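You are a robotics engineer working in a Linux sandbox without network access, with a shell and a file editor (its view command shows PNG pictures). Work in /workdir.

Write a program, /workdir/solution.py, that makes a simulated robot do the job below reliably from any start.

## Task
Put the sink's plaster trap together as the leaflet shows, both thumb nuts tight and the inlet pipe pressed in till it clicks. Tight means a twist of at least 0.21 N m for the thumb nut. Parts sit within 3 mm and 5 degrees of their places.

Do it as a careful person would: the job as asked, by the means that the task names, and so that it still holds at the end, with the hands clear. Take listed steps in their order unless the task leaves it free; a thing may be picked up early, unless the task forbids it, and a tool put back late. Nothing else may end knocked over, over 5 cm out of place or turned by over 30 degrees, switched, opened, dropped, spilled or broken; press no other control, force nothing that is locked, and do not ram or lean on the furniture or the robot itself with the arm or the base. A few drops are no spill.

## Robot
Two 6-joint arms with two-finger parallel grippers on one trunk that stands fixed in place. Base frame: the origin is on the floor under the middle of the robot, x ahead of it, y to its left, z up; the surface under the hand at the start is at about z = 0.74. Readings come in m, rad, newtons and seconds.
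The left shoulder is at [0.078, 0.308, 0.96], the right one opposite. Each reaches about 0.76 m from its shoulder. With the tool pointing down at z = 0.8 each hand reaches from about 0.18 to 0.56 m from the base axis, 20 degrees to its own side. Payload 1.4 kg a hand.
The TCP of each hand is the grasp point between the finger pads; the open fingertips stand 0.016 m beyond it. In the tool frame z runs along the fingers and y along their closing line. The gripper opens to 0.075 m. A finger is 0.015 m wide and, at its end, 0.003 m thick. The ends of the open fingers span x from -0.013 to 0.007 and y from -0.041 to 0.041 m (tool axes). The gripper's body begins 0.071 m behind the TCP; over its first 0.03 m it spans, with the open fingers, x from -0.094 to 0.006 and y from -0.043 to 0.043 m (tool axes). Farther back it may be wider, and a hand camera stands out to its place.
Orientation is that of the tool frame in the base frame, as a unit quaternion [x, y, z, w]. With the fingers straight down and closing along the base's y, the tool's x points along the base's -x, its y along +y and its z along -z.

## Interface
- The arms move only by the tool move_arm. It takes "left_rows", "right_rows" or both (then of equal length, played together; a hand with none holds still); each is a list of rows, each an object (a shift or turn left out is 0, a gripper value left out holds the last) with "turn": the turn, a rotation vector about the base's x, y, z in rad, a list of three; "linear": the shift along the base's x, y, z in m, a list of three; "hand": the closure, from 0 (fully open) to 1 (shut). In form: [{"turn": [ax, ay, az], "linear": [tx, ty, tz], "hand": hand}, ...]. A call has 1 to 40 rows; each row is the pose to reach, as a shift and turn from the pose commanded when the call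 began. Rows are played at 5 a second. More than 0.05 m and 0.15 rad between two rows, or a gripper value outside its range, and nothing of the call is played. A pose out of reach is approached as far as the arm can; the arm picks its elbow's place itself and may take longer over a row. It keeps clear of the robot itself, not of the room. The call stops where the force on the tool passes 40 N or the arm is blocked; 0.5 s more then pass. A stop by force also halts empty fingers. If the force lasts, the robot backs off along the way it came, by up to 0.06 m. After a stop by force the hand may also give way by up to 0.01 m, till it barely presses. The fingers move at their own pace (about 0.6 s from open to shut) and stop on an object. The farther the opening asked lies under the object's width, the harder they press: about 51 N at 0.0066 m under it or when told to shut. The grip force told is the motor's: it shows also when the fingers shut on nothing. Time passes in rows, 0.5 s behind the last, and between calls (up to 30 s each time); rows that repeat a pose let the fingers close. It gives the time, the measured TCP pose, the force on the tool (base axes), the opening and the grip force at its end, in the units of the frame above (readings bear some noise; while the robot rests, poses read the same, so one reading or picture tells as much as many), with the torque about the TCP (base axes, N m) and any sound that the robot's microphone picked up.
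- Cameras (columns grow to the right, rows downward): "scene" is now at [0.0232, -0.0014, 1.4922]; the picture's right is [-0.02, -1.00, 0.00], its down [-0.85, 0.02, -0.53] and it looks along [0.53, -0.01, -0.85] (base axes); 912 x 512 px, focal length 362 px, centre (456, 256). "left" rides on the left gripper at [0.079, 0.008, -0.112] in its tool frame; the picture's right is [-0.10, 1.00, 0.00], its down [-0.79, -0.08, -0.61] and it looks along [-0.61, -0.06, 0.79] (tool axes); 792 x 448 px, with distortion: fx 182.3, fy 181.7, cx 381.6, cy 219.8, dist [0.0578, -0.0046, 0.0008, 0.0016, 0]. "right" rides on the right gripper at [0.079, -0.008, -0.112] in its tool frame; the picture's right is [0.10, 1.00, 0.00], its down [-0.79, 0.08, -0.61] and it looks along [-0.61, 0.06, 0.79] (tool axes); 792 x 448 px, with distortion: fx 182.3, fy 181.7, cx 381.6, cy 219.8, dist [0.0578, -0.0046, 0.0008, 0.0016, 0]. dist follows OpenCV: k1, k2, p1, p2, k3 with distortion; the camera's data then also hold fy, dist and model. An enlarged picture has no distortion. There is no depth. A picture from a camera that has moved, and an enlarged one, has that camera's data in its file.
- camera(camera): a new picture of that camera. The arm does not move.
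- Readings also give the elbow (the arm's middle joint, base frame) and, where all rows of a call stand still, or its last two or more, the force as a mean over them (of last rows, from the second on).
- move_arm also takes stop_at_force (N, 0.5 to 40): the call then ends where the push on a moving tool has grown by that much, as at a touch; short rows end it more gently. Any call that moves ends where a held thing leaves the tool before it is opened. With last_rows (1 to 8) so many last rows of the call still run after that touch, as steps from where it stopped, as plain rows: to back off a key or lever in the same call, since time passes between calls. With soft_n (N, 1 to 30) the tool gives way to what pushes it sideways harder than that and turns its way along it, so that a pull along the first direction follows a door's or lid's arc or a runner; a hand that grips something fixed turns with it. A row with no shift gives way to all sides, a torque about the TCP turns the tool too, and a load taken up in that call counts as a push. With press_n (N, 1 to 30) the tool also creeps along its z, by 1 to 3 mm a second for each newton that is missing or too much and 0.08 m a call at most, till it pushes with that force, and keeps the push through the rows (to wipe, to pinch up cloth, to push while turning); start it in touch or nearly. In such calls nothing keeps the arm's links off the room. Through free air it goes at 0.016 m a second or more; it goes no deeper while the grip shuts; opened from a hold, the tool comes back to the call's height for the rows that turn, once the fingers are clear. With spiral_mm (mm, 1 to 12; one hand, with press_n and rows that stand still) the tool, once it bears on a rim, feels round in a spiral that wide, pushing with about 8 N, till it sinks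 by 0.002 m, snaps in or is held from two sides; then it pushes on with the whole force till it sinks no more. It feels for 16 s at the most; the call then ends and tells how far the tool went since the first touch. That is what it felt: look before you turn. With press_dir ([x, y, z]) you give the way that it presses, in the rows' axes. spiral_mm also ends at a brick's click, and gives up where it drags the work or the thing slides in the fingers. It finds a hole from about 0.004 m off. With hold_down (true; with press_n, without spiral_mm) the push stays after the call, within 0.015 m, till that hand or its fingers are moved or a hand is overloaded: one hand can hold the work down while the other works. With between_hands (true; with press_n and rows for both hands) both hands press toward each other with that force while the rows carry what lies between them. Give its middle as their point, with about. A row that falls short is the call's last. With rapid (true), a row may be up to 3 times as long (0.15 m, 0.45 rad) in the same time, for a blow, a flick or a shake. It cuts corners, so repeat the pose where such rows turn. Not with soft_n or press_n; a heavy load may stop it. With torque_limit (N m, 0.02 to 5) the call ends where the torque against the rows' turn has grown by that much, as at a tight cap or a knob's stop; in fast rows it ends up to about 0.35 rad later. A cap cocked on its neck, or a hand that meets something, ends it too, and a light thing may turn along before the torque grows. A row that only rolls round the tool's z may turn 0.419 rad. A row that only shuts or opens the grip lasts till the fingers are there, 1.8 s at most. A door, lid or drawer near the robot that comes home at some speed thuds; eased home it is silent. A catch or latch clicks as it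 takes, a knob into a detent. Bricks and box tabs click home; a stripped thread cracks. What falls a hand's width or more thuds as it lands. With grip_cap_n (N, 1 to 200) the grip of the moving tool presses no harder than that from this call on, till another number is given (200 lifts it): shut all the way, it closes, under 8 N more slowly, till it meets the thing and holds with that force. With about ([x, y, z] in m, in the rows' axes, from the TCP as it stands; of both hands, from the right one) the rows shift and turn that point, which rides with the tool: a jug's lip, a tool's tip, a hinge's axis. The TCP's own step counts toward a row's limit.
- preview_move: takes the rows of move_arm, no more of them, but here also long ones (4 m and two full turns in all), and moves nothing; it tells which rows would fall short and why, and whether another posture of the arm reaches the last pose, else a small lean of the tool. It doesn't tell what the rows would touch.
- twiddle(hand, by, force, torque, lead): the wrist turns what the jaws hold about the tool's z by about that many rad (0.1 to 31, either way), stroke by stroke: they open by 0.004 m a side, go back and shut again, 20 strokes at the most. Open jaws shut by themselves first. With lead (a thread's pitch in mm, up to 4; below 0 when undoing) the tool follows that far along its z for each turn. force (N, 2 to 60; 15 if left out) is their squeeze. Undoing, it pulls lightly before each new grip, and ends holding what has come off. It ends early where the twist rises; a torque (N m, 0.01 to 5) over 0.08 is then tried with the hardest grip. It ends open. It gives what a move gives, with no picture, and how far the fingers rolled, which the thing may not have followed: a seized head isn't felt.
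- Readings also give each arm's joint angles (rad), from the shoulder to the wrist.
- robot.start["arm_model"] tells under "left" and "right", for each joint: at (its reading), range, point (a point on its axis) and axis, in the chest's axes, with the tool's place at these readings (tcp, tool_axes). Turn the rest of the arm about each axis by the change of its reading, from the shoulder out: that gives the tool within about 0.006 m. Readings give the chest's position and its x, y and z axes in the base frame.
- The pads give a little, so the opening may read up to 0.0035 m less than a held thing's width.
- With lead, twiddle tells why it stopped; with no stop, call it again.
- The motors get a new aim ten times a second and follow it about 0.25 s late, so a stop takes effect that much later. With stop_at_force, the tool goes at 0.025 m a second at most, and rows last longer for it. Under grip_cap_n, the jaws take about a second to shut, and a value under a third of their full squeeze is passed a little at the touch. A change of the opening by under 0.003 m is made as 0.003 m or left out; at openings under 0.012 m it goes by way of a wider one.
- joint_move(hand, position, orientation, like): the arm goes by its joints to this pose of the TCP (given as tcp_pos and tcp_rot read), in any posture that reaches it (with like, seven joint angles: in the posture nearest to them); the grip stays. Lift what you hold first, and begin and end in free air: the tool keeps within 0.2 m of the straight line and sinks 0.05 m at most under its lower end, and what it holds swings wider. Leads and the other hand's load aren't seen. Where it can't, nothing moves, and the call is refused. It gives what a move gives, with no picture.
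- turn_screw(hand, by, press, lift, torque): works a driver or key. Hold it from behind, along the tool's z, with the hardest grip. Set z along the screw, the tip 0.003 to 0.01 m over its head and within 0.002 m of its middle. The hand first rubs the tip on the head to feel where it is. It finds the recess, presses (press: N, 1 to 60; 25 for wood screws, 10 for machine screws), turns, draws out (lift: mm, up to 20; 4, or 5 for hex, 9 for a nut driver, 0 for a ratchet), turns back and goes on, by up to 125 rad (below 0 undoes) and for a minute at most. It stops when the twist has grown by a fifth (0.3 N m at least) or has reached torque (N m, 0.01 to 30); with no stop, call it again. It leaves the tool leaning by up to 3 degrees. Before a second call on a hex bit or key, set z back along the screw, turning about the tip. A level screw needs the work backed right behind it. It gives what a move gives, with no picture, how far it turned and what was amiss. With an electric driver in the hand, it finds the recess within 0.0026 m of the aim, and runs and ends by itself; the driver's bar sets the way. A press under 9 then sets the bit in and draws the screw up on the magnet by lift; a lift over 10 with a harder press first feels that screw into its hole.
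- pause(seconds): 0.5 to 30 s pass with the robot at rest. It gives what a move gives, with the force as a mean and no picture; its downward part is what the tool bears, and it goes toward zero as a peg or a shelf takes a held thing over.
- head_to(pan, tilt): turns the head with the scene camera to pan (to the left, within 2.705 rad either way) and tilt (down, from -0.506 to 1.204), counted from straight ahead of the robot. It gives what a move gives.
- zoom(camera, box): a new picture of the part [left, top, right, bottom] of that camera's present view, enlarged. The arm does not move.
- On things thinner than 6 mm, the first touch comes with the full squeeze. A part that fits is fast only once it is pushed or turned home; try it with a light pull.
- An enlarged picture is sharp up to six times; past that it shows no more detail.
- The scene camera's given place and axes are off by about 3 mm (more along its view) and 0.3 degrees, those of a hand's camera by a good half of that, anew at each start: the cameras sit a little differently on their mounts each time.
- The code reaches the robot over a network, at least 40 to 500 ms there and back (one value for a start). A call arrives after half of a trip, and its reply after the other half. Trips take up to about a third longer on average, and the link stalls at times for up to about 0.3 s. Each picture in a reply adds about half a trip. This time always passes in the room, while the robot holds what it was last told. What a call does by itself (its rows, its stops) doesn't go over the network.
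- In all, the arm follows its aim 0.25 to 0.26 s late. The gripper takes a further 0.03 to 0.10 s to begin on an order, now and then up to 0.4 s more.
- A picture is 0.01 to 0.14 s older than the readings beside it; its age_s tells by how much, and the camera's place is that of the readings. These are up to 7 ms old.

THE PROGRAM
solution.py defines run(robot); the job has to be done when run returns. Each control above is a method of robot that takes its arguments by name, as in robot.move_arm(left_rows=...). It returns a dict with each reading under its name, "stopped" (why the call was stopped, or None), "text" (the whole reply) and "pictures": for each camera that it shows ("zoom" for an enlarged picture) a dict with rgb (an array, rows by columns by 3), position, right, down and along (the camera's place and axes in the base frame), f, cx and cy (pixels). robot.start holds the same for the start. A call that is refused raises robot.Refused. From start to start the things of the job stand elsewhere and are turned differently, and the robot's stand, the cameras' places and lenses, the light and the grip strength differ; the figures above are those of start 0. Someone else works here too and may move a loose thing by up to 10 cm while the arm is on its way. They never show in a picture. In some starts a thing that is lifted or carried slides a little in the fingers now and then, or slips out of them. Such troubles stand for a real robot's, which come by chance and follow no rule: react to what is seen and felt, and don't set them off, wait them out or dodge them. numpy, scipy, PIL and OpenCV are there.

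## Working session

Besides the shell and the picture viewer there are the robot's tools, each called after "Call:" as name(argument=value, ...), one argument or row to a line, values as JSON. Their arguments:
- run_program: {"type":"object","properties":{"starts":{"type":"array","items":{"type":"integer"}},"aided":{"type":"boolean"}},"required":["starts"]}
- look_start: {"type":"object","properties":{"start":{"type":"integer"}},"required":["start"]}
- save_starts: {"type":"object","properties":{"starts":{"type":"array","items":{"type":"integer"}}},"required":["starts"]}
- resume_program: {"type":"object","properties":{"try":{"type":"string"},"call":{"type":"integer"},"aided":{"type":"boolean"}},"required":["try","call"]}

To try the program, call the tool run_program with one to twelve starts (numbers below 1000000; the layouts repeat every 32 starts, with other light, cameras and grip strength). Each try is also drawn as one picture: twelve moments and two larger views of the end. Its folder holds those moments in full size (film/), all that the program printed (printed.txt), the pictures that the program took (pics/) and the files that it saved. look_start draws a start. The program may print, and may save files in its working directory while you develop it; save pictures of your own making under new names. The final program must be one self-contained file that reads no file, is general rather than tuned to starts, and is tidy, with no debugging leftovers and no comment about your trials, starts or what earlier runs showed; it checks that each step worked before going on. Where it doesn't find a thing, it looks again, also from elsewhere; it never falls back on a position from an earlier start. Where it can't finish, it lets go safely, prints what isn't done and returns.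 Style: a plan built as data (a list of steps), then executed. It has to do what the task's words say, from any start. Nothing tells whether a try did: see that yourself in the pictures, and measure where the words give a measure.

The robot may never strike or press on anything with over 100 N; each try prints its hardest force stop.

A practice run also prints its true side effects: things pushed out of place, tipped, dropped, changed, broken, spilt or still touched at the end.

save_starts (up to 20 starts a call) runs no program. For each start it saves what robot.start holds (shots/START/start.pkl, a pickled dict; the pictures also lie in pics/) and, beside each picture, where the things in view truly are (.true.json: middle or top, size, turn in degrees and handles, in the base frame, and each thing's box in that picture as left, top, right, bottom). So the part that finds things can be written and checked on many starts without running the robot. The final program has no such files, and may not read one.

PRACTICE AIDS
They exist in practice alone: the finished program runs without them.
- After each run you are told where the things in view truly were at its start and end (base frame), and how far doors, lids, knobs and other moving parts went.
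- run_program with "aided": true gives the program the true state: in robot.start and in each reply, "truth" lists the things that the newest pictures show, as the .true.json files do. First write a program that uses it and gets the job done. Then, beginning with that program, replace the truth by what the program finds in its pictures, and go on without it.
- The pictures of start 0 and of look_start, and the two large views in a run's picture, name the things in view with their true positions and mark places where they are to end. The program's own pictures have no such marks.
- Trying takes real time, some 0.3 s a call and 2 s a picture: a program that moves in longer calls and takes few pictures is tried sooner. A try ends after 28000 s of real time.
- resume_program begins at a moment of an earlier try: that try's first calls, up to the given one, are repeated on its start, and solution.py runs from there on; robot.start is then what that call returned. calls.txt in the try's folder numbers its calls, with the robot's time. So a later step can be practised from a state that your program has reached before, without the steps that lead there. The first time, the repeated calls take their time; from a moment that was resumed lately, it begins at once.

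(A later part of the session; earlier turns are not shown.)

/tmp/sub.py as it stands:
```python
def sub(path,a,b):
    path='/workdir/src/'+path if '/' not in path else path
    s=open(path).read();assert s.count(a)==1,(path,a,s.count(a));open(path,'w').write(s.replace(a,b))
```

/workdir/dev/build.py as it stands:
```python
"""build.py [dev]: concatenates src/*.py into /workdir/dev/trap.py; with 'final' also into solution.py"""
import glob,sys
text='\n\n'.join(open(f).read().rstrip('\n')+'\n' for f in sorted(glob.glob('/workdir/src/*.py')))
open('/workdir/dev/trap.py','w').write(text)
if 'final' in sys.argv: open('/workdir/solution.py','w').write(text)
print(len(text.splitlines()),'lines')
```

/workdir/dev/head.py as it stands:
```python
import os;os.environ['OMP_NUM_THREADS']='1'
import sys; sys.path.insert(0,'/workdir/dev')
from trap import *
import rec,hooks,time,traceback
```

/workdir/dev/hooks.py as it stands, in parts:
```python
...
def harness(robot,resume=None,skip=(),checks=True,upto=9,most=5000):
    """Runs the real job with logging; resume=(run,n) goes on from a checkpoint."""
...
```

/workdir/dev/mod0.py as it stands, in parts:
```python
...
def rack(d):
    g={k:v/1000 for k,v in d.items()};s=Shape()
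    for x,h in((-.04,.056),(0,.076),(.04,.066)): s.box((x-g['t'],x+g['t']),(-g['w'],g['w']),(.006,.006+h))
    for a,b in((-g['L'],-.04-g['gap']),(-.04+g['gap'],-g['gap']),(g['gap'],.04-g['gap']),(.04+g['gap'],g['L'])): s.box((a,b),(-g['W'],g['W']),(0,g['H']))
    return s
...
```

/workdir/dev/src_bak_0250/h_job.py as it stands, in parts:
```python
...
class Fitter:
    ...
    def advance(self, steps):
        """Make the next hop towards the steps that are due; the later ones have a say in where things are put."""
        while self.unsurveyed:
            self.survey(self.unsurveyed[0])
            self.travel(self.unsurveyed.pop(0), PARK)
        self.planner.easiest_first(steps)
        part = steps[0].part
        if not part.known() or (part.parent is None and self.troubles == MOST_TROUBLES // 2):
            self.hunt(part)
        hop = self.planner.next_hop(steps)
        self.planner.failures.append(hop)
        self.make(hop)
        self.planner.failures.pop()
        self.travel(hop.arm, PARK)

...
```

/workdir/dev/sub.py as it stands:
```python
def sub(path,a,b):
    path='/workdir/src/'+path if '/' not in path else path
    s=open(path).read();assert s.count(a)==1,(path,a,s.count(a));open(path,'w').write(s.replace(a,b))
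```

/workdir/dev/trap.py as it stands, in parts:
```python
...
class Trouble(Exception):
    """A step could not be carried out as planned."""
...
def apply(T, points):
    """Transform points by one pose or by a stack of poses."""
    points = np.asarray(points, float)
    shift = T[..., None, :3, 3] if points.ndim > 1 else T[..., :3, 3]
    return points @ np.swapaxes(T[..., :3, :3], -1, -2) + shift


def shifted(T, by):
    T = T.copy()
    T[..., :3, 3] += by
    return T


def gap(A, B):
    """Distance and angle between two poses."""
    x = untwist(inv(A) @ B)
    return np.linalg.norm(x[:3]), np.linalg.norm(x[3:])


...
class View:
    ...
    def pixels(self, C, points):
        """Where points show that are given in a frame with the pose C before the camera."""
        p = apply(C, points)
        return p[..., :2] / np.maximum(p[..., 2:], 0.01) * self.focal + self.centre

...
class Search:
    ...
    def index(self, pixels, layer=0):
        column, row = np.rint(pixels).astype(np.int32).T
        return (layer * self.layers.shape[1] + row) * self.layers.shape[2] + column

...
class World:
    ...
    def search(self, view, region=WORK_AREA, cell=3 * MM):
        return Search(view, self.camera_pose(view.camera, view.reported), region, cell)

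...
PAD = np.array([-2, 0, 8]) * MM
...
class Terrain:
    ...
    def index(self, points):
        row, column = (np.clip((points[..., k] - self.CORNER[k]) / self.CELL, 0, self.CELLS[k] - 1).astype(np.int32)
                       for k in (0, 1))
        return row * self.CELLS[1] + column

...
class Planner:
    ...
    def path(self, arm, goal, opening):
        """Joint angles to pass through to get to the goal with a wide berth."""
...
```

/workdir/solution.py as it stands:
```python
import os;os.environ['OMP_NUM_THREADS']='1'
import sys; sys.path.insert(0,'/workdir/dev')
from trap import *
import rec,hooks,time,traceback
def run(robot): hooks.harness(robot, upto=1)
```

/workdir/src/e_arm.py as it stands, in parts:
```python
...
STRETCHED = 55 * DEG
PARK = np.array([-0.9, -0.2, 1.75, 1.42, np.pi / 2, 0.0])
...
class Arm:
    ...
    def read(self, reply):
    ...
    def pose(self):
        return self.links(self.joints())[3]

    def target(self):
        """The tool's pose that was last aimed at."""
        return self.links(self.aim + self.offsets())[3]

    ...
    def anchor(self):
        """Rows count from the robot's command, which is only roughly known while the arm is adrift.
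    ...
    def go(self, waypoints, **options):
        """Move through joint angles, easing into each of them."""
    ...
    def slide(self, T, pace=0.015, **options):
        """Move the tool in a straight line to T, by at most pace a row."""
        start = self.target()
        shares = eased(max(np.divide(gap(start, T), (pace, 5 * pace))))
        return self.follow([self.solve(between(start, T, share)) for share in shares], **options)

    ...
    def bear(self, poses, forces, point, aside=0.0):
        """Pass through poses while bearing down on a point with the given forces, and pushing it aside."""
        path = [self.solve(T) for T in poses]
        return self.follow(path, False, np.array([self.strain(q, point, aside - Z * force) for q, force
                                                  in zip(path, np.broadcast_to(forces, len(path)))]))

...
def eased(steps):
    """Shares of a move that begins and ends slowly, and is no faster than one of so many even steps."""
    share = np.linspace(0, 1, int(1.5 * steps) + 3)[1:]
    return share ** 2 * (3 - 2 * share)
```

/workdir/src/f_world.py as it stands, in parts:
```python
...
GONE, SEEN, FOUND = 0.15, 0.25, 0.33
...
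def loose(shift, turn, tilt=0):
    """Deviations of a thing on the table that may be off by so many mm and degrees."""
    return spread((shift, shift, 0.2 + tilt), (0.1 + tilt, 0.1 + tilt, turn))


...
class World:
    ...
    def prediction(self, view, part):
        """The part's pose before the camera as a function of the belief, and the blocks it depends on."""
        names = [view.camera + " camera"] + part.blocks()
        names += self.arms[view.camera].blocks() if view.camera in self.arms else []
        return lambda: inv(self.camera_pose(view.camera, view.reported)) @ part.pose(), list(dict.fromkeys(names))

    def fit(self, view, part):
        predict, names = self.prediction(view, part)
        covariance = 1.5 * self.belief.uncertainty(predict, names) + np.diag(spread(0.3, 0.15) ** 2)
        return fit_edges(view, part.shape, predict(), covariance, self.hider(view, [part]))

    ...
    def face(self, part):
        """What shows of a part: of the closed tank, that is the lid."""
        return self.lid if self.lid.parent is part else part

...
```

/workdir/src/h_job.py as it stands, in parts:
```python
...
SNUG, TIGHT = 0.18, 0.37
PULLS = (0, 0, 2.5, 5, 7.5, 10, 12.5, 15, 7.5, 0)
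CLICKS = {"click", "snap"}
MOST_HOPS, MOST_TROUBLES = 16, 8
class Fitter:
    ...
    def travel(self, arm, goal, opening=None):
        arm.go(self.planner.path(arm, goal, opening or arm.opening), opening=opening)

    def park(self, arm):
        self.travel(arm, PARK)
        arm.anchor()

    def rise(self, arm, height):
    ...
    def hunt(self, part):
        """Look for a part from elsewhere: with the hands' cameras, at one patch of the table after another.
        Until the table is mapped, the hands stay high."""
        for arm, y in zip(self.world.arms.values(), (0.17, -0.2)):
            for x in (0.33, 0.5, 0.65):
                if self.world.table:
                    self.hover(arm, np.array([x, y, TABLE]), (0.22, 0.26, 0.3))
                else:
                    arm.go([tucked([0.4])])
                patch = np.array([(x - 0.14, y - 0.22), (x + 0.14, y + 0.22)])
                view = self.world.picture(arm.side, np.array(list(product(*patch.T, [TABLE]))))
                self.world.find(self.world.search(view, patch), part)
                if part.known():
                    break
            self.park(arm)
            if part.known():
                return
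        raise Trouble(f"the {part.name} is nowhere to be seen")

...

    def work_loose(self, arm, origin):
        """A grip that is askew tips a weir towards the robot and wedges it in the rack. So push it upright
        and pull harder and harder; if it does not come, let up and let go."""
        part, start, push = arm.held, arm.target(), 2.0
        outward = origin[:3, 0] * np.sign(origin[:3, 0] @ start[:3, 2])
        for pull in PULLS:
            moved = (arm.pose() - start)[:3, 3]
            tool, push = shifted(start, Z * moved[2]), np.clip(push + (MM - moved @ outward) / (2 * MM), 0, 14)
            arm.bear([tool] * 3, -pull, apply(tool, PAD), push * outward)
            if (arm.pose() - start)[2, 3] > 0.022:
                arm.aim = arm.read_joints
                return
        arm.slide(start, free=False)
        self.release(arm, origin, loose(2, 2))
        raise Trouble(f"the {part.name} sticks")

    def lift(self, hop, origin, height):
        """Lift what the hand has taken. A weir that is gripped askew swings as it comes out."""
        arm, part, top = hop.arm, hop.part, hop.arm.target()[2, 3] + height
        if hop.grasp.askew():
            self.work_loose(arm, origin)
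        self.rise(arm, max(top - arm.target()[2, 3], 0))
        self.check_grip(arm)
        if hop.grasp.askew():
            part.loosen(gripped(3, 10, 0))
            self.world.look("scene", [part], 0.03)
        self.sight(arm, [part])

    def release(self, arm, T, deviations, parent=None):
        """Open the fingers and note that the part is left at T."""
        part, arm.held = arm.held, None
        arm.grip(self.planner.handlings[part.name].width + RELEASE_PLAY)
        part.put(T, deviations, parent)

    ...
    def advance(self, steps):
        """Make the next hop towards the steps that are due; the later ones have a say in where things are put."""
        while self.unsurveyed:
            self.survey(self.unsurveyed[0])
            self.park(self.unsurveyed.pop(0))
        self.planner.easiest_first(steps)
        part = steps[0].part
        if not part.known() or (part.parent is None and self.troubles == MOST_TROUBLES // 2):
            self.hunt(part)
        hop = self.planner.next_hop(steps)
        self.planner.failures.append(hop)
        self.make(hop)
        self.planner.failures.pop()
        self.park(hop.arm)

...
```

```bash
cd /workdir; grep -v '^\s*$' src/f_world.py
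```

```text
# ---------------------------------------------------------------- the room
WORK_AREA = ((0.17, -0.45), (0.85, 0.45))
MIDDLE = on_table(0.45, 0)
GONE, SEEN, FOUND = 0.15, 0.25, 0.33
def turned(rest, step, upto=360):
    return [spin(Z, angle * DEG) @ rest for angle in np.arange(0, upto, step)]
def lying(shape, tilt):
    """The pose of a shape that lies over the table's origin, with its z tilted that far towards x."""
    T = spin(Y, tilt)
    T = shifted(T, -apply(T, shape.middle) * (1, 1, 0))
    return shifted(T, -Z * apply(T, shape.cloud(MM * 2))[:, 2].min())
def loose(shift, turn, tilt=0):
    """Deviations of a thing on the table that may be off by so many mm and degrees."""
    return spread((shift, shift, 0.2 + tilt), (0.1 + tilt, 0.1 + tilt, turn))
def gripped(shift, turn, give=1.0):
    """Deviations of a thing between the pads, which leave it free in their plane and give a little."""
    return spread((shift, 0.5 * give, shift), (give, turn, give))
class World:
    """The robot, and all that its cameras have told about itself and the things before it.
    Places are those that the scene camera sees, once it has been levelled on the table.
    """
    def __init__(self, robot):
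        self.robot, self.belief = robot, Belief()
        self.belief.forget("scene camera", spread((0, 0, 6), (0.35, 0.35, 0)))
        self.arms = {side: Arm(self, side) for side in SIDES}
        self.lenses = {name: {**picture, "rgb": None, "size": np.array(picture["rgb"].shape[1::-1])}
                       for name, picture in robot.start["pictures"].items()}
        self.mounts = {name: View(name, picture).reported for name, picture in robot.start["pictures"].items()}
        for side, arm in self.arms.items():
            self.mounts[side] = inv(arm.reported) @ self.mounts[side]
        self.parts, self.sounds = [], []
        self.table, self.clutter = None, np.zeros((0, 3))
        upright = np.eye(4)
        self.tank = self.add("tank", tank_shape(), turned(upright, 5))
        self.lid = self.add("lid", lid_shape(), turned(upright, 5))
        self.weirs = [self.add(colour + " weir", weir_shape(colour), turned(pose(Z * RACK_FLOOR * MM), 6, 180), 2.5 * DEG)
                      for colour in SLOTS]
        self.basket = self.add("basket", basket_shape(), [upright] + turned(lying(basket_shape(), 87 * DEG), 12))
        self.nuts = [self.add(name, nut_shape(), [upright]) for name in ("first nut", "second nut")]
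        self.pipe = self.add("pipe", pipe_shape(), [upright, lying(pipe_shape(), np.pi)]
                             + turned(lying(pipe_shape(), 83 * DEG), 12))
        self.loose_parts = list(self.parts)
        self.rack = self.add("rack", rack_shape(), [])
        self.leaflet = self.add("leaflet", leaflet_shape(), [])
    def add(self, name, shape, rests, sway=0.0):
        self.parts.append(Part(self.belief, name, shape, np.array(rests), sway))
        return self.parts[-1]
    def known(self, but=()):
        return [part for part in self.parts if part.known() and part not in but]
    def call(self, name, **arguments):
        reply = getattr(self.robot, name)(**arguments)
        self.sounds += re.findall("[a-z]+", str(reply.get("heard") or ""))
        if "t" in reply:
            for arm in self.arms.values():
                arm.read(reply)
        return reply
    # ---- pictures
    def camera_pose(self, camera, reported):
        error = twist(self.belief[camera + " camera"])
        if camera in self.arms:
            arm = self.arms[camera]
            return arm.pose() @ inv(arm.reported) @ reported @ error
        return MIDDLE @ error @ inv(MIDDLE) @ reported
    def turn_head(self, pan, tilt):
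        self.call("head_to", pan=pan, tilt=tilt)
        self.mounts["scene"] = self.wide_view().reported
    def wide_view(self):
        return View("scene", self.call("camera", camera="scene")["pictures"]["scene"])
    def picture(self, camera, points, margin=0.012):
        """An enlarged picture of the points and a margin round them, taken at rest."""
        lens, mount = self.lenses[camera], self.mounts[camera]
        expected = self.arms[camera].reported @ mount if camera in self.arms else mount
        p = apply(inv(self.camera_pose(camera, expected)), points)
        rays = np.clip(p[:, :2] / np.maximum(p[:, 2:], 0.03), -2, 2)
        rays *= 1 + lens.get("dist", [0])[0] * (rays ** 2).sum(1, keepdims=True)
        pixels = np.clip(rays * lens["f"] + (lens["cx"], lens["cy"]), 0, lens["size"])
        extent = np.ptp(pixels, axis=0) + 2 * margin * lens["f"] / max(p[:, 2].mean(), 0.05)
        half = lens["size"] / 2 * np.clip((extent / lens["size"]).max(), 1 / 6, 0.8)
        middle = np.clip((pixels.min(0) + pixels.max(0)) / 2, half, lens["size"] - half)
        box = np.r_[middle - half, middle + half].round(1).tolist()
        view = View(camera, self.call("zoom", camera=camera, box=box)["pictures"]["zoom"])
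        if gap(view.reported, expected)[0] > 3.5 * MM:
            self.call("pause", seconds=3)
            view = View(camera, self.call("zoom", camera=camera, box=box)["pictures"]["zoom"])
        return view
    def hider(self, view, but=()):
        """A test of which points, given in the camera's frame, lie behind known things or the arms."""
        solids = [(part.shape, part.pose()) for part in self.known(but)]
        for side, arm in self.arms.items():
            *frames, tool = arm.links(arm.joints())
            solids.append((hand_shape(round(arm.opening / MM), side != view.camera), tool))
            solids += [] if side == view.camera else zip(LINK_SHAPES, frames)
        camera = self.camera_pose(view.camera, view.reported)
        solids = [(shape, inv(T) @ camera) for shape, T in solids]
        return lambda points: np.any([shape.hides(apply(T, points), T[:3, 3]) for shape, T in solids], 0)
    def prediction(self, view, part):
        """The part's pose before the camera as a function of the belief, and the blocks it depends on."""
        names = [view.camera + " camera"] + part.blocks()
        names += self.arms[view.camera].blocks() if view.camera in self.arms else []
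        return lambda: inv(self.camera_pose(view.camera, view.reported)) @ part.pose(), list(dict.fromkeys(names))
    def fit(self, view, part):
        predict, names = self.prediction(view, part)
        covariance = 1.5 * self.belief.uncertainty(predict, names) + np.diag(spread(0.3, 0.15) ** 2)
        return fit_edges(view, part.shape, predict(), covariance, self.hider(view, [part]))
    def excuses(self, part):
        """Ways in which a part may have moved unseen: what has moved and how far, the support below which
        that is tried, and by how much it has to better it."""
        root = part.root()
        if part.parent in self.arms.values():
            return [(part, gripped(4, 6), 0.5, 0.06), (part, gripped(10, 15), FOUND, 0.15)]
        if root in self.loose_parts and part in (root, self.face(root)):
            return [(root, loose(5, 4), 0.5, 0.06), (root, loose(12, 10), FOUND, 0.21), (root, loose(8, 6, 7), 0.4, 0.21)]
        return []
    def best_fit(self, view, part):
        """Fit a part where it is thought to be and, if that is not borne out well, with more freedom."""
        fit, before = self.fit(view, part), self.belief.covariance
        if fit is None or fit.shown < (0.06 if fit.support > 0.45 else 0.2):
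            return None
        kept = before
        for moved, deviations, enough, gain in self.excuses(part):
            if fit.support < enough:
                self.belief.covariance = before.copy()
                moved.loosen(deviations)
                wider = self.fit(view, part)
                if wider and wider.shown > 0.2 and wider.support > max(SEEN, fit.support) + gain:
                    fit, kept = wider, self.belief.covariance
        self.belief.covariance = kept
        return fit
    def measure(self, view, part):
        """Learn from the part's edges in a picture. True if it shows, False if not, None if its place is hidden."""
        fit = self.best_fit(view, part)
        if fit and fit.support > SEEN:
            self.belief.learn(*self.prediction(view, part), fit)
        return fit and bool(fit.support > SEEN)
    def look(self, camera, parts, margin=0.012):
        """Measure parts in one picture of them; tells of each whether it shows."""
        view = self.picture(camera, np.vstack([apply(part.pose(), part.shape.cloud(0.02)) for part in parts]), margin)
        return [self.measure(view, part) for part in parts]
    # ---- finding things
    def overview(self):
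        (near, right), (far, left) = WORK_AREA
        return self.picture("scene", np.array(list(product((near, far), (right, left), (TABLE,)))))
    def explained(self, view, part, T):
        """Whether known things stand where the part would be at T, or would hide it."""
        marks = apply(inv(self.camera_pose(view.camera, view.reported)) @ T, np.vstack(list(part.shape.marks.values())))
        foot = apply(T, part.shape.middle) * (1, 1, 0) + Z * (TABLE + MM)
        others = [(other.shape, inv(other.pose())) for other in self.known([self.rack] * (part in self.weirs))]
        return self.hider(view)(marks).mean() > 0.85 or any(
            shape.hides(apply(back, [foot]), apply(back, foot + Z))[0] for shape, back in others)
    def face(self, part):
        """What shows of a part: of the closed tank, that is the lid."""
        return self.lid if self.lid.parent is part else part
    def adopt(self, view, part, T, fit):
        """Take a part to be where a fit has shown it."""
        up = (self.camera_pose(view.camera, view.reported) @ fit.C)[2, :3]
        part.put(T, loose(30, 20, 15 * (np.linalg.norm(up - T[2, :3]) > 3 * (DEG + part.sway))))
        self.belief.learn(*self.prediction(view, self.face(part)), fit)
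    def find(self, search, part):
        """Try the likeliest poses in close pictures and keep the best, if any bears out."""
        part.lose()
        face, best = self.face(part), None
        offset = np.eye(4) if face is part else face.relative()
        candidates = [(score, T) for score, T in search.candidates(face.shape, part.rests @ offset, 40)
                      if not self.explained(search.view, face, T)][:8]
        for score, T in candidates:
            if best and (score < 0.7 * candidates[0][0] or (best[2].support > 0.48 and part.shape.symmetry > 1)):
                break
            part.put(T @ inv(offset), loose(search.cell / MM, 4))
            view = self.picture(search.view.camera, apply(T, face.shape.cloud(0.02)), 0.02)
            fit = self.best_fit(view, face)
            if fit and fit.shown > 0.25 and fit.support > (best[2].support if best else FOUND):
                best = view, part.pose(), fit
        part.lose()
        if best:
            self.adopt(best[0], part, *best[1:])
    def search(self, view, region=WORK_AREA, cell=3 * MM):
        return Search(view, self.camera_pose(view.camera, view.reported), region, cell)
    def find_fixtures(self, wide_view):
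        """The rack is where the weirs stand in it, and the leaflet stands behind the tank."""
        weirs = [weir for weir in self.weirs if weir.known()]
        T = on_table(*np.mean([weir.middle() for weir in weirs], 0)[:2], yaw_of(weirs[0].pose()))
        self.rack.put(T, loose(3, 1))
        view = self.picture("scene", apply(T, self.rack.shape.cloud(0.02)), 0.05)
        fit = self.fit(view, self.rack)
        if fit and fit.support > SEEN:
            self.adopt(view, self.rack, T, fit)
        behind = apply(self.tank.pose(), Y * 0.16)[:2]
        self.leaflet.rests = np.array([spin(Z, yaw_of(self.tank.pose()) + turn * DEG) @ spin(X, -LEAFLET_LEAN)
                                       for turn in range(-27, 28, 3)])
        self.find(self.search(wide_view, (behind - 0.135, behind + 0.135), 6 * MM), self.leaflet)
    def stays(self, view, part):
        """Whether a part is about where it was. If the wide picture leaves a doubt, a close one measures it."""
        fit, middle = self.fit(view, part), part.shape.middle
        if fit and fit.support > 0.45:
            if np.linalg.norm(apply(fit.C - self.prediction(view, part)[0](), middle)) < 2 * MM:
                return True
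        return self.look(view.camera, [part], 0.03) != [False]
    def locate(self, view, parts):
        """Check loose parts in a picture, and search it for those that are not where they were."""
        missing = [part for part in parts if not (part.known() and self.stays(view, self.face(part)))]
        for part in missing:
            part.lose()
        search = missing and self.search(view)
        for part in missing:
            self.find(search, part)
    def find_table(self, view):
        """The table top: a rectangle square to the rack, grown from round the parts till it meets an edge."""
        frame = on_table(0, 0, yaw_of(self.rack.pose()))
        feet = apply(inv(frame), np.vstack([apply(part.pose(), part.shape.cloud(0.02)) for part in self.known()]))
        feet = feet[feet[:, 2] < 0.02, :2]
        bounds = np.array([feet.min(0), feet.max(0)])
        image, C = view.balanced(), inv(self.camera_pose(view.camera, view.reported)) @ frame
        grown = bounds.copy()
        for end, axis in product((0, 1), repeat=2):
            out = bounds[end, axis] + np.arange(-0.014, 0.3, 0.002) * (2 * end - 1)
            points = np.zeros((len(out), 120, 3))
            points[..., axis], points[..., 1 - axis] = out[:, None], np.linspace(*bounds[:, 1 - axis], 120)
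            pixels = view.pixels(C, points).astype(np.float32)
            colours = cv2.remap(image, pixels, None, cv2.INTER_LINEAR, borderMode=cv2.BORDER_REPLICATE)
            step = np.percentile(np.abs(colours[3:] - colours[:-3]).max(2), 40, axis=1)
            unseen = view.shows(pixels[3:]).mean(1) < 0.5
            grown[end, axis] = out[np.append((step > 0.03) | unseen, True).argmax()]
        self.table = frame, grown
    def on_top(self, points, margin=0.0):
        frame, (low, high) = self.table
        p = apply(inv(frame), points)[..., :2]
        return ((p > low + margin) & (p < high - margin)).all(-1)
    def find_clutter(self, view):
        """Spots of the table on which the picture shows something that is not a known part."""
        grid = np.stack(np.meshgrid(*(np.arange(low, high, 4 * MM) for low, high in zip(*WORK_AREA)),
                                    TABLE, indexing="ij"), -1)[:, :, 0]
        image = view.balanced()
        odd = (np.ptp(image, axis=2) > 0.2) | (image.max(2) < 0.2) | (view.slopes()[0] > 0.93)
        C = inv(self.camera_pose(view.camera, view.reported))
        odd = cv2.remap(cv2.blur(odd.astype(np.float32), (4, 4)), view.pixels(C, grid).astype(np.float32),
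                        None, cv2.INTER_LINEAR) > 0.5
        odd &= self.on_top(grid, 0.012)
        near = ndimage.binary_dilation(odd, iterations=3)
        known = np.zeros_like(odd)
        known[near] = self.hider(view)(apply(C, grid[near]))
        self.clutter = grid[ndimage.binary_opening(odd & ~ndimage.binary_dilation(known, iterations=3), np.ones((2, 2)))]
    def take_stock(self):
        """With the arms out of the way, bring the places of all loose things up to date."""
        view = self.overview()
        self.locate(view, [part for part in self.loose_parts if part.parent is None])
        self.find_clutter(view)
```

```bash
cd /workdir; grep -v '^\s*$' src/c_vision.py; grep -v '^\s*$' src/d_belief.py | sed -n 40,110p
```

```text
# ---------------------------------------------------------------- pictures
DIRECTIONS = 8
COLOURS = ("dark", "pale", "red", "green", "blue", "yellow")
def ramp(value, low, high):
    return np.clip((value - low) / (high - low), 0, 1)
def edge_strength(slope, brightness):
    """How surely a slope of brightness per pixel is an edge, from 0 to 1."""
    contrast = (slope / (0.012 * brightness + 1.2)) ** 2
    return contrast / (contrast + 2) * (contrast > 0.5)
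def widen(image, radius, rows=True):
    size = 2 * int(round(radius)) + 1
    kernel = cv2.getStructuringElement(cv2.MORPH_ELLIPSE, (size, size)) if rows else np.ones((1, size))
    return cv2.blur(cv2.dilate(image, kernel), kernel.shape[::-1])
class View:
    """One picture without distortion, with the pose that its camera reported."""
    def __init__(self, camera, picture):
        self.camera = camera
        self.reported = from_axes(*(picture[key] for key in ("right", "down", "along", "position")))
        self.focal = picture["f"]
        self.centre = np.array([picture["cx"], picture["cy"]]) - 0.5
        self.rgb = cv2.GaussianBlur(np.asarray(picture["rgb"], np.float32), (0, 0), 0.8)
        self.size = np.array(self.rgb.shape[1::-1])
    def pixels(self, C, points):
        """Where points show that are given in a frame with the pose C before the camera."""
        p = apply(C, points)
        return p[..., :2] / np.maximum(p[..., 2:], 0.01) * self.focal + self.centre
    def shows(self, pixels, margin=4):
        return ((pixels > margin) & (pixels < self.size - 1 - margin)).all(-1)
    def outline(self, shape, C, step):
        """Visible edge points of a shape, fewer where an edge is foreshortened, with their pixels and
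        the edges' normals in the picture."""
        points, directions = shape.edges(inv(C)[:3, 3], step)
        pixels = self.pixels(C, points)
        along = self.pixels(C, points + directions * 1e-4) - pixels
        length = np.linalg.norm(along, axis=1) + 1e-12
        share = np.minimum(length / (0.6 * np.percentile(length, 90)), 1)
        kept = np.diff(np.floor(np.cumsum(share)), prepend=0) > 0
        return points[kept], pixels[kept], along[kept, ::-1] * (-1, 1) / length[kept, None]
    def edges_across(self, pixels, normals, reach):
        """Offsets and strengths of the edges on a line across each of the pixels."""
        steps = np.arange(-reach - 2, reach + 3)
        line = pixels[:, None] + normals[:, None] * steps[:, None]
        profile = 0
        for aside in (-2, 0, 2):
            spots = (line + normals[:, None, ::-1] * (-aside, aside)).astype(np.float32)
            profile += cv2.remap(self.rgb, spots, None, cv2.INTER_LINEAR,
                                 borderMode=cv2.BORDER_REPLICATE) / 3
        change = profile[:, 2:] - profile[:, :-2]
        slope = np.sqrt(np.einsum("ijk,ijk->ij", change, change) / 12)
        before, here, after = slope[:, :-2], slope[:, 1:-1], slope[:, 2:]
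        peak = (here >= before) & (here > after)
        offsets = steps[2:-2] + peak * 0.5 * (before - after) / np.minimum(before - 2 * here + after, -1e-6)
        return offsets, (peak * edge_strength(here, profile[:, 2:-2, 1])).astype(np.float32)
    def balanced(self):
        """The picture relative to the colour of the table, which is its commonest light one."""
        sample = self.rgb[::8, ::8].reshape(-1, 3)
        order = np.argsort(sample.min(1))
        return self.rgb / np.median(sample[order[len(order) * 6 // 10:len(order) * 9 // 10]], 0)
    def colours(self):
        """How well each pixel belongs to each of the colour classes."""
        r, g, b = self.balanced().transpose(2, 0, 1)
        light = (r + g + b) / 3 + 0.05
        return np.array([1 - ramp(light, 0.55, 0.9), ramp(light, 0.4, 0.7),
                         ramp((r - np.maximum(g, b)) / light, 0.25, 0.6),
                         ramp((g - np.maximum(r, b)) / light, 0.1, 0.3),
                         ramp((b - np.maximum(r, g)) / light, 0.2, 0.5),
                         ramp((np.minimum(r, g) - b) / light, 0.35, 0.7)], np.float32)
    def slopes(self):
        """Edge strength and the direction of the edge's normal at each pixel."""
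        dx, dy = (cv2.Sobel(self.rgb, cv2.CV_32F, *order, scale=1 / 8) for order in ((1, 0), (0, 1)))
        xx, yy, xy = (np.einsum("ijk,ijk->ij", a, b) / 3 for a, b in ((dx, dx), (dy, dy), (dx, dy)))
        return edge_strength(np.sqrt(xx + yy), self.rgb[..., 1]), np.arctan2(2 * xy, xx - yy) / 2
# ---------------------------------------------------------------- fitting a shape to a picture
@dataclass
class Fit:
    """A pose before the camera, what the edges tell about it, and how well they bear it out."""
    C: np.ndarray
    information: np.ndarray
    pull: np.ndarray
    support: float
    shown: float
def edge_model(view, shape, C, hidden):
    """The edge points in view, and how their pixels move across the edges with a twist of C."""
    points, pixels, normals = view.outline(shape, C, shape.step)
    p = apply(C, points)
    keep = view.shows(pixels) & (p[:, 2] > 0.03) & ~hidden(p)
    points, pixels, normals, p = points[keep], pixels[keep], normals[keep], p[keep]
    scale = view.focal / p[:, 2:]
    across = scale * np.c_[normals, -(normals * p[:, :2]).sum(1) / p[:, 2]] @ C[:3, :3]
    blur = np.hypot(0.7, 0.25 * MM * scale)
    return pixels, normals, np.c_[across, np.cross(points, across)], blur, keep.mean()
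def best_twist(view, pixels, normals, jacobian, blur, root):
    """Annealed random search for the twist, of covariance root @ root.T, that meets most edges."""
    rng = np.random.default_rng(0)
    some = rng.permutation(len(pixels))[:220]
    moves = (jacobian[some] @ root).astype(np.float32)
    spread = np.linalg.norm(moves, axis=1).mean()
    reach = int(min(170, 3 * spread + 5))
    strengths = view.edges_across(pixels[some], normals[some], reach)[1]
    starts = np.arange(len(some)) * (2 * reach + 1)
    guesses = np.vstack([np.zeros(6), rng.normal(size=(int(min(4000, 300 * spread)), 6))])
    finest = max(blur.mean(), 1)
    width = max(spread / 5, finest)
    while True:
        spots = np.clip(guesses.astype(np.float32) @ moves.T + (reach + 0.5), 0, 2 * reach).astype(np.int32)
        met = widen(strengths, width, rows=False).ravel()[spots + starts].mean(1)
        best = guesses[np.argsort(0.006 * (guesses ** 2).sum(1) - met)[:50]]
        if width <= finest:
            return root @ best[0]
        width = max(width / 1.5, finest)
        scatter = np.linalg.cholesky(inv(moves.T @ moves / len(some) / width ** 2 + np.eye(6)))
        guesses = np.vstack([best, np.repeat(best, 30, 0) + rng.normal(size=(1500, 6)) @ scatter.T * 0.7])
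def fit_edges(view, shape, expected, covariance, hidden):
    """Fit a shape that is expected at a pose before the camera; None where too little shows."""
    root = np.linalg.cholesky(covariance + 1e-12 * np.eye(6))
    prior, C = inv(root @ root.T), expected
    for share in (1.0, 0.25, 0, 0):
        pixels, normals, jacobian, blur, shown = edge_model(view, shape, C, hidden)
        if len(pixels) < 20:
            return None
        if share:
            C = C @ twist(best_twist(view, pixels, normals, jacobian, blur, root * share))
            continue
        offsets, strengths = view.edges_across(pixels, normals, int(6 * blur.mean() + 6))
        x, away, rows = np.zeros(6), untwist(inv(expected) @ C), np.arange(len(pixels))
        for slack in (2.0, 1.5, 1.2, 1.0, 1.0):
            weights = strengths * np.exp(-0.5 * ((offsets - (jacobian @ x)[:, None]) / (slack * blur)) ** 2)
            nearest = weights.argmax(1)
            weight, offset = weights[rows, nearest], offsets[rows, nearest]
            trust = weight / (0.6 * blur[:, 0]) ** 2 * min(1, 20 / (weight.sum() + 1e-9))
            information = (jacobian.T * trust) @ jacobian
            x = np.linalg.solve(information + 0.4 * prior, (jacobian.T * trust) @ offset - 0.4 * prior @ away)
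        C = C @ twist(x)
    chance = (strengths.mean(1) * 2.5 * blur[:, 0]).mean()
    pull = (jacobian.T * trust) @ (offset - jacobian @ x)
    return Fit(C, information, pull, weight.mean() - 0.5 * chance, shown)
# ---------------------------------------------------------------- searching the table
class Search:
    """Looks for shapes on the table by sliding their colours and edges over one picture."""
    PAD = 160
    def __init__(self, view, camera_pose, region, cell=3 * MM):
        self.view, self.C, self.region, self.cell = view, inv(camera_pose), region, cell
        middle = np.append(np.mean(region, 0), TABLE)
        radius = max(1, 0.7 * cell * view.focal / apply(self.C, middle)[2])
        strength, normal = view.slopes()
        layers = [widen(strength * np.cos(normal - k * np.pi / DIRECTIONS) ** 8, radius)
                  for k in range(DIRECTIONS)]
        layers = list(layers - 0.7 * np.mean(layers, 0)) + [widen(c, radius / 2) for c in view.colours()]
        self.layers = np.pad(np.array(layers, np.float32), ((0, 0), (self.PAD,) * 2, (self.PAD,) * 2))
    def index(self, pixels, layer=0):
        column, row = np.rint(pixels).astype(np.int32).T
        return (layer * self.layers.shape[1] + row) * self.layers.shape[2] + column
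    def score(self, cells, template):
        return self.layers.take(cells[:, None] + template, mode="clip").mean(1)
    def candidates(self, shape, rests, count, tile=0.09):
        """The likeliest poses, best first; rests are the poses it can have at the table's origin."""
        grid = np.arange(-tile / 2, tile / 2, self.cell)
        shifts = np.array(list(product(grid, grid, [0])))
        corners = [np.arange(low + tile / 2, high + tile / 2, tile) for low, high in zip(*self.region)]
        found = []
        for x, y in product(*corners):
            middle = apply(rests[0], shape.middle) * Z + (x, y, TABLE)
            pixels = self.view.pixels(self.C, middle + shifts)
            shown = np.flatnonzero(self.view.shows(pixels))
            cells, anchor = self.index(pixels[shown] + self.PAD), self.view.pixels(self.C, middle)
            for T in shifted(rests, (x, y, TABLE)) if len(shown) else ():
                tint = np.min([self.score(cells, self.index(
                    self.view.pixels(self.C @ T, points) - anchor, DIRECTIONS + COLOURS.index(colour)))
                    for colour, points in shape.marks.items()], 0)
                likely = np.flatnonzero(tint > 0.55)
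                if len(likely):
                    _, pixels, normals = self.view.outline(shape, self.C @ T, 2.5 * shape.step)
                    layer = np.rint(np.arctan2(*normals.T[::-1]) / np.pi * DIRECTIONS).astype(int) % DIRECTIONS
                    score = np.zeros((len(grid),) * 2)
                    score.flat[shown[likely]] = self.score(cells[likely], self.index(pixels - anchor, layer)) * tint[likely]
                    peaks = np.flatnonzero((score == ndimage.maximum_filter(score, 7)) & (score > 0.12))
                    found += [(score.flat[peak], shifted(T, shifts[peak])) for peak in peaks]
        found.sort(key=lambda item: -item[0])
        chosen = []
        for score, T in found:
            if all(np.linalg.norm(apply(T, shape.middle) - apply(U, shape.middle)) > 4 * self.cell
                   or shape.turn_between(T, U) > 40 * DEG for _, U in chosen):
                chosen.append((score, T))
            if len(chosen) == count:
                break
        return chosen
        before = self.mean.copy()
        for _ in range(3):
            H = self.jacobian(predict, names)
            gain = self.covariance @ H.T @ inv(fit.information @ H @ self.covariance @ H.T + np.eye(6))
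            miss = H @ (self.mean - before) - untwist(inv(fit.C) @ predict())
            self.mean = before + gain @ (fit.information @ miss + fit.pull)
        self.covariance -= gain @ fit.information @ H @ self.covariance
        self.covariance = (self.covariance + self.covariance.T) / 2
class Part:
    """A thing with a pose on the table (parent None), in a hand or on another part.
    One that sways can lean about its y axis while it stands on the table."""
    def __init__(self, belief, name, shape, rests, sway=0.0):
        self.belief, self.name, self.shape, self.rests, self.sway = belief, name, shape, rests, sway
        self.parent = self.local = self.pivot = None
    def put(self, T, deviations, parent=None, pivot=None):
        """Start anew from a pose; its errors are along the parent's axes and about the pivot."""
        self.parent = parent
        self.local = T if parent is None else inv(parent.pose()) @ T
        self.pivot = apply(self.local, self.shape.middle) if pivot is None else pivot
        self.belief.forget(self.name, deviations)
        self.loosen()
    def loosen(self, deviations=np.zeros(6)):
        """Allow that it has moved or swayed unseen."""
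        self.belief.doubt(self.name, deviations)
        if self.parent is None:
            axis = self.local[:3, 1] * self.sway
            self.belief.doubt(self.name, np.r_[np.cross(axis, self.pivot - self.local[:3, 3]), axis][None])
    def lose(self):
        self.parent = self.local = None
    def root(self):
        """The part on which this one sits, or else itself."""
        return self.parent if isinstance(self.parent, Part) else self
    def known(self):
        return self.root().local is not None
    def relative(self):
        error = self.belief[self.name]
        return pose(self.pivot + error[:3], error[3:]) @ shifted(self.local, -self.pivot)
    def pose(self):
        return self.relative() if self.parent is None else self.parent.pose() @ self.relative()
    def steadied(self):
        """Its pose without the sway, which the fingers take out as they shut."""
        T = self.pose()
        return pose(T[:3, 3], Z * yaw_of(T)) if self.parent is None and tilt_of(T) < 4 * self.sway else T
    def middle(self):
        return apply(self.pose(), self.shape.middle)
    def blocks(self):
        return [self.name] + ([] if self.parent is None else self.parent.blocks())
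```

```bash
cd /workdir; cp -r src dev/src_bak_0345; cd dev; python3 - <<'EOF'
from sub import sub
sub('h_job.py','''PULLS = (0, 0, 2.5, 5, 7.5, 10, 12.5, 15, 7.5, 0)
''','''TUGS = [(5, push) for push in range(2, 13, 2)] + [(7, push) for push in range(11, 0, -2)]
''')
s=open('../src/h_job.py').read()
a=s.index('    def work_loose');b=s.index('    def lift(')
s=s[:a]+'''    def work_loose(self, arm, origin):
        """A grip that is askew tips a weir towards the robot and wedges it in the rack. So pull gently
        while pushing it away by degrees: it comes when it passes through the upright."""
        part, start = arm.held, arm.target()
        outward = origin[:3, 0] * np.sign(origin[:3, 0] @ start[:3, 2])

        def risen():
            return (arm.pose() - start)[2, 3]

        def tug(pull, push):
            tool = shifted(start, (Z - 0.1 * outward) * risen())
            arm.bear([tool] * 4, -pull, apply(tool, PAD), push * outward)

        for pull, push in TUGS:
            tug(pull, push)
            if risen() > 0.022:
                break
        tug(0, 0)
        if risen() < 0.01:
            self.release(arm, origin, loose(2, 2))
            raise Trouble(f"the {part.name} sticks")

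'''+s[b:]
open('../src/h_job.py','w').write(s)
sub('h_job.py','''        arm.go(self.planner.path(arm, goal, opening or arm.opening), opening=opening)

    def park(self, arm):
        self.travel(arm, PARK)
        arm.anchor()
''','''        arm.go(self.planner.path(arm, goal, opening or arm.opening), opening=opening)
        arm.anchor()
''')
s=open('../src/h_job.py').read()
s=s.replace('self.park(arm)','self.travel(arm, PARK)').replace('self.park(self.unsurveyed.pop(0))','self.travel(self.unsurveyed.pop(0), PARK)').replace('self.park(hop.arm)','self.travel(hop.arm, PARK)')
open('../src/h_job.py','w').write(s)
sub('e_arm.py','''        """Move the tool in a straight line to T, by at most pace a row."""
        start = self.target()
        shares = eased(max(np.divide(gap(start, T), (pace, 5 * pace))))
''','''        """Move the tool in a straight line to T, by at most pace a row. A stretched arm is slow to arrive."""
        start = self.target()
        shares = np.r_[eased(max(np.divide(gap(start, T), (pace, 5 * pace)))), [1] * 4 * (self.aim[2] < STRETCHED)]
''')
sub('f_world.py','''            if fit and fit.shown > 0.25 and fit.support > (best[2].support if best else FOUND):
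                best = view, part.pose(), fit
''','''            if fit and fit.shown > 0.25 and fit.support > (best[2].support if best else FOUND):
                jump = np.ptp([view.pixels(C, face.shape.middle) for C in (fit.C, self.prediction(view, face)[0]())], 0)
                if np.linalg.norm(jump) / view.focal * fit.C[2, 3] < 0.025:
                    best = view, part.pose(), fit
''')
EOF
grep -n "park" ../src/*.py | head; python3 build.py; sed -n 1,40p jt.py
```

```text
../src/e_arm.py:13:    """The parking posture, turned to where the arm points at q."""
2160 lines
"""jt.py run lo hi: commanded and read joints"""
import sys,cmdq,rec
from trap import *
np.set_printoptions(precision=1,suppress=True,linewidth=170)
run,lo,hi=sys.argv[1],int(sys.argv[2]),int(sys.argv[3]);L=rec.load('/workdir/runs/'+run)
for k,s,rows,r in cmdq.moves(run):
    if lo<=k<=hi:
        q,sp=inverse(s,rows);m=inverse(s,cmdq.tcp(r,s))[0];t0=[x[2]['t'] for x in L[:k] if 't' in x[2]][-1]
        print(k,s[0],len(rows),'rows dt %.1f'%(r['t']-t0),'cmd',q[-1]/DEG,'read-cmd',(m-q[-1])/DEG,'d',(cmdq.tcp(r,s)-rows[-1])[:3,3]/MM,'min spare %.1f'%(sp.min()/MM))
```

```bash
cd /workdir; python3 - <<'EOF'
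import glob,re,numpy as np
for p in sorted(glob.glob('runs/03[3-9]*/log.txt')):
    for l in open(p):
        m=re.search(r'\. #(\d+) scene (.*): sup (\S+) shown (\S+) d \[(.*)\] r (\S+)',l)
        if m and float(m[3])>.33:
            d=np.array(m[5].split(),float)
            if np.linalg.norm(d[:2])>22: print(p.split('/')[1],m[1],m[2],m[3],m[4],d,m[6])
EOF
```

```text
034_start11 46 pipe 0.75 0.97 [-29.7   5.    0.4] 10.8
034_start43 14 leaflet 0.50 1.00 [-22.8   4.4  -0.1] 2.6
034_start43 45 pipe 0.69 0.96 [-29.7   5.    0.5] 10.9
035_start43 44 pipe 0.69 0.96 [-29.8   5.    0.7] 10.9
035_start66 524 pipe 0.73 1.00 [-17.   24.8   0.1] 11.1
035_start75 14 leaflet 0.48 1.00 [-23.2   4.6   0. ] 2.5
035_start75 47 pipe 0.70 0.96 [-29.6   5.1   0.4] 10.8
037_start102 15 leaflet 0.45 1.00 [ 16.9 -16.4   0.5] 0.6
037_start107 46 pipe 0.66 0.99 [-29.8   5.    0.6] 10.8
037_start107 105 yellow weir 0.56 0.61 [25.1 -9.8 -0.3] 6.2
037_start107 118 yellow weir 0.52 0.81 [ 28.1 -16.8   0. ] 0.6
037_start107 130 blue weir 0.36 1.00 [-21.3  18.3  23.8] 7.8
037_start130 240 green weir 0.85 0.81 [ 18.6 -29.6   1.3] 5.4
037_start130 287 green weir 0.39 0.95 [ -7.5 -21.4  -2.2] 16.7
037_start134 15 leaflet 0.51 1.00 [ 17.8 -17.1  -0.2] 0.6
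037_start134 136 blue weir 0.38 0.86 [  7.  -28.9  -2.2] 12.7
037_start134 137 green weir 0.36 0.71 [-33.8  -5.   -7.2] 9.0
037_start139 46 pipe 0.67 0.96 [-29.9   5.    0.6] 10.9
037_start43 44 pipe 0.69 0.96 [-29.8   5.    0.7] 10.9
037_start75 14 leaflet 0.49 1.00 [-22.8   4.2  -0.1] 2.6
037_start75 48 pipe 0.72 0.96 [-29.6   5.1   0.4] 10.8
038_start107 43 pipe 0.66 1.00 [-29.8   5.    0.7] 10.8
038_start43 44 pipe 0.68 0.96 [-29.8   5.    0.6] 10.9
038_start43 60 yellow weir 0.75 0.55 [53.4  0.9 -0. ] 1.3
038_start75 14 leaflet 0.56 1.00 [-22.3   3.8  -0.4] 2.8
038_start75 49 pipe 0.72 0.96 [-29.6   5.1   0.4] 10.8
038_start98 172 pipe 0.67 1.00 [-16.8  24.2   0.4] 10.8
039_start107 46 pipe 0.66 1.00 [-29.8   5.    0.6] 10.7
039_start107 63 yellow weir 0.74 0.50 [ 30.1  16.5 -42.3] 45.0
039_start107 285 green weir 0.41 0.93 [26.1 -2.1 -0.3] 12.4
039_start107 317 lid 0.53 1.00 [-1.8 30.4 -0. ] 2.3
```

```bash
cd /workdir; cp dev/src_bak_0345/f_world.py src/f_world.py; python3 dev/build.py; cd dev; cat head.py - > ../solution.py <<'EOF'
def run(robot): hooks.harness(robot, upto=1, most=330)
EOF
```

```text
2158 lines
```

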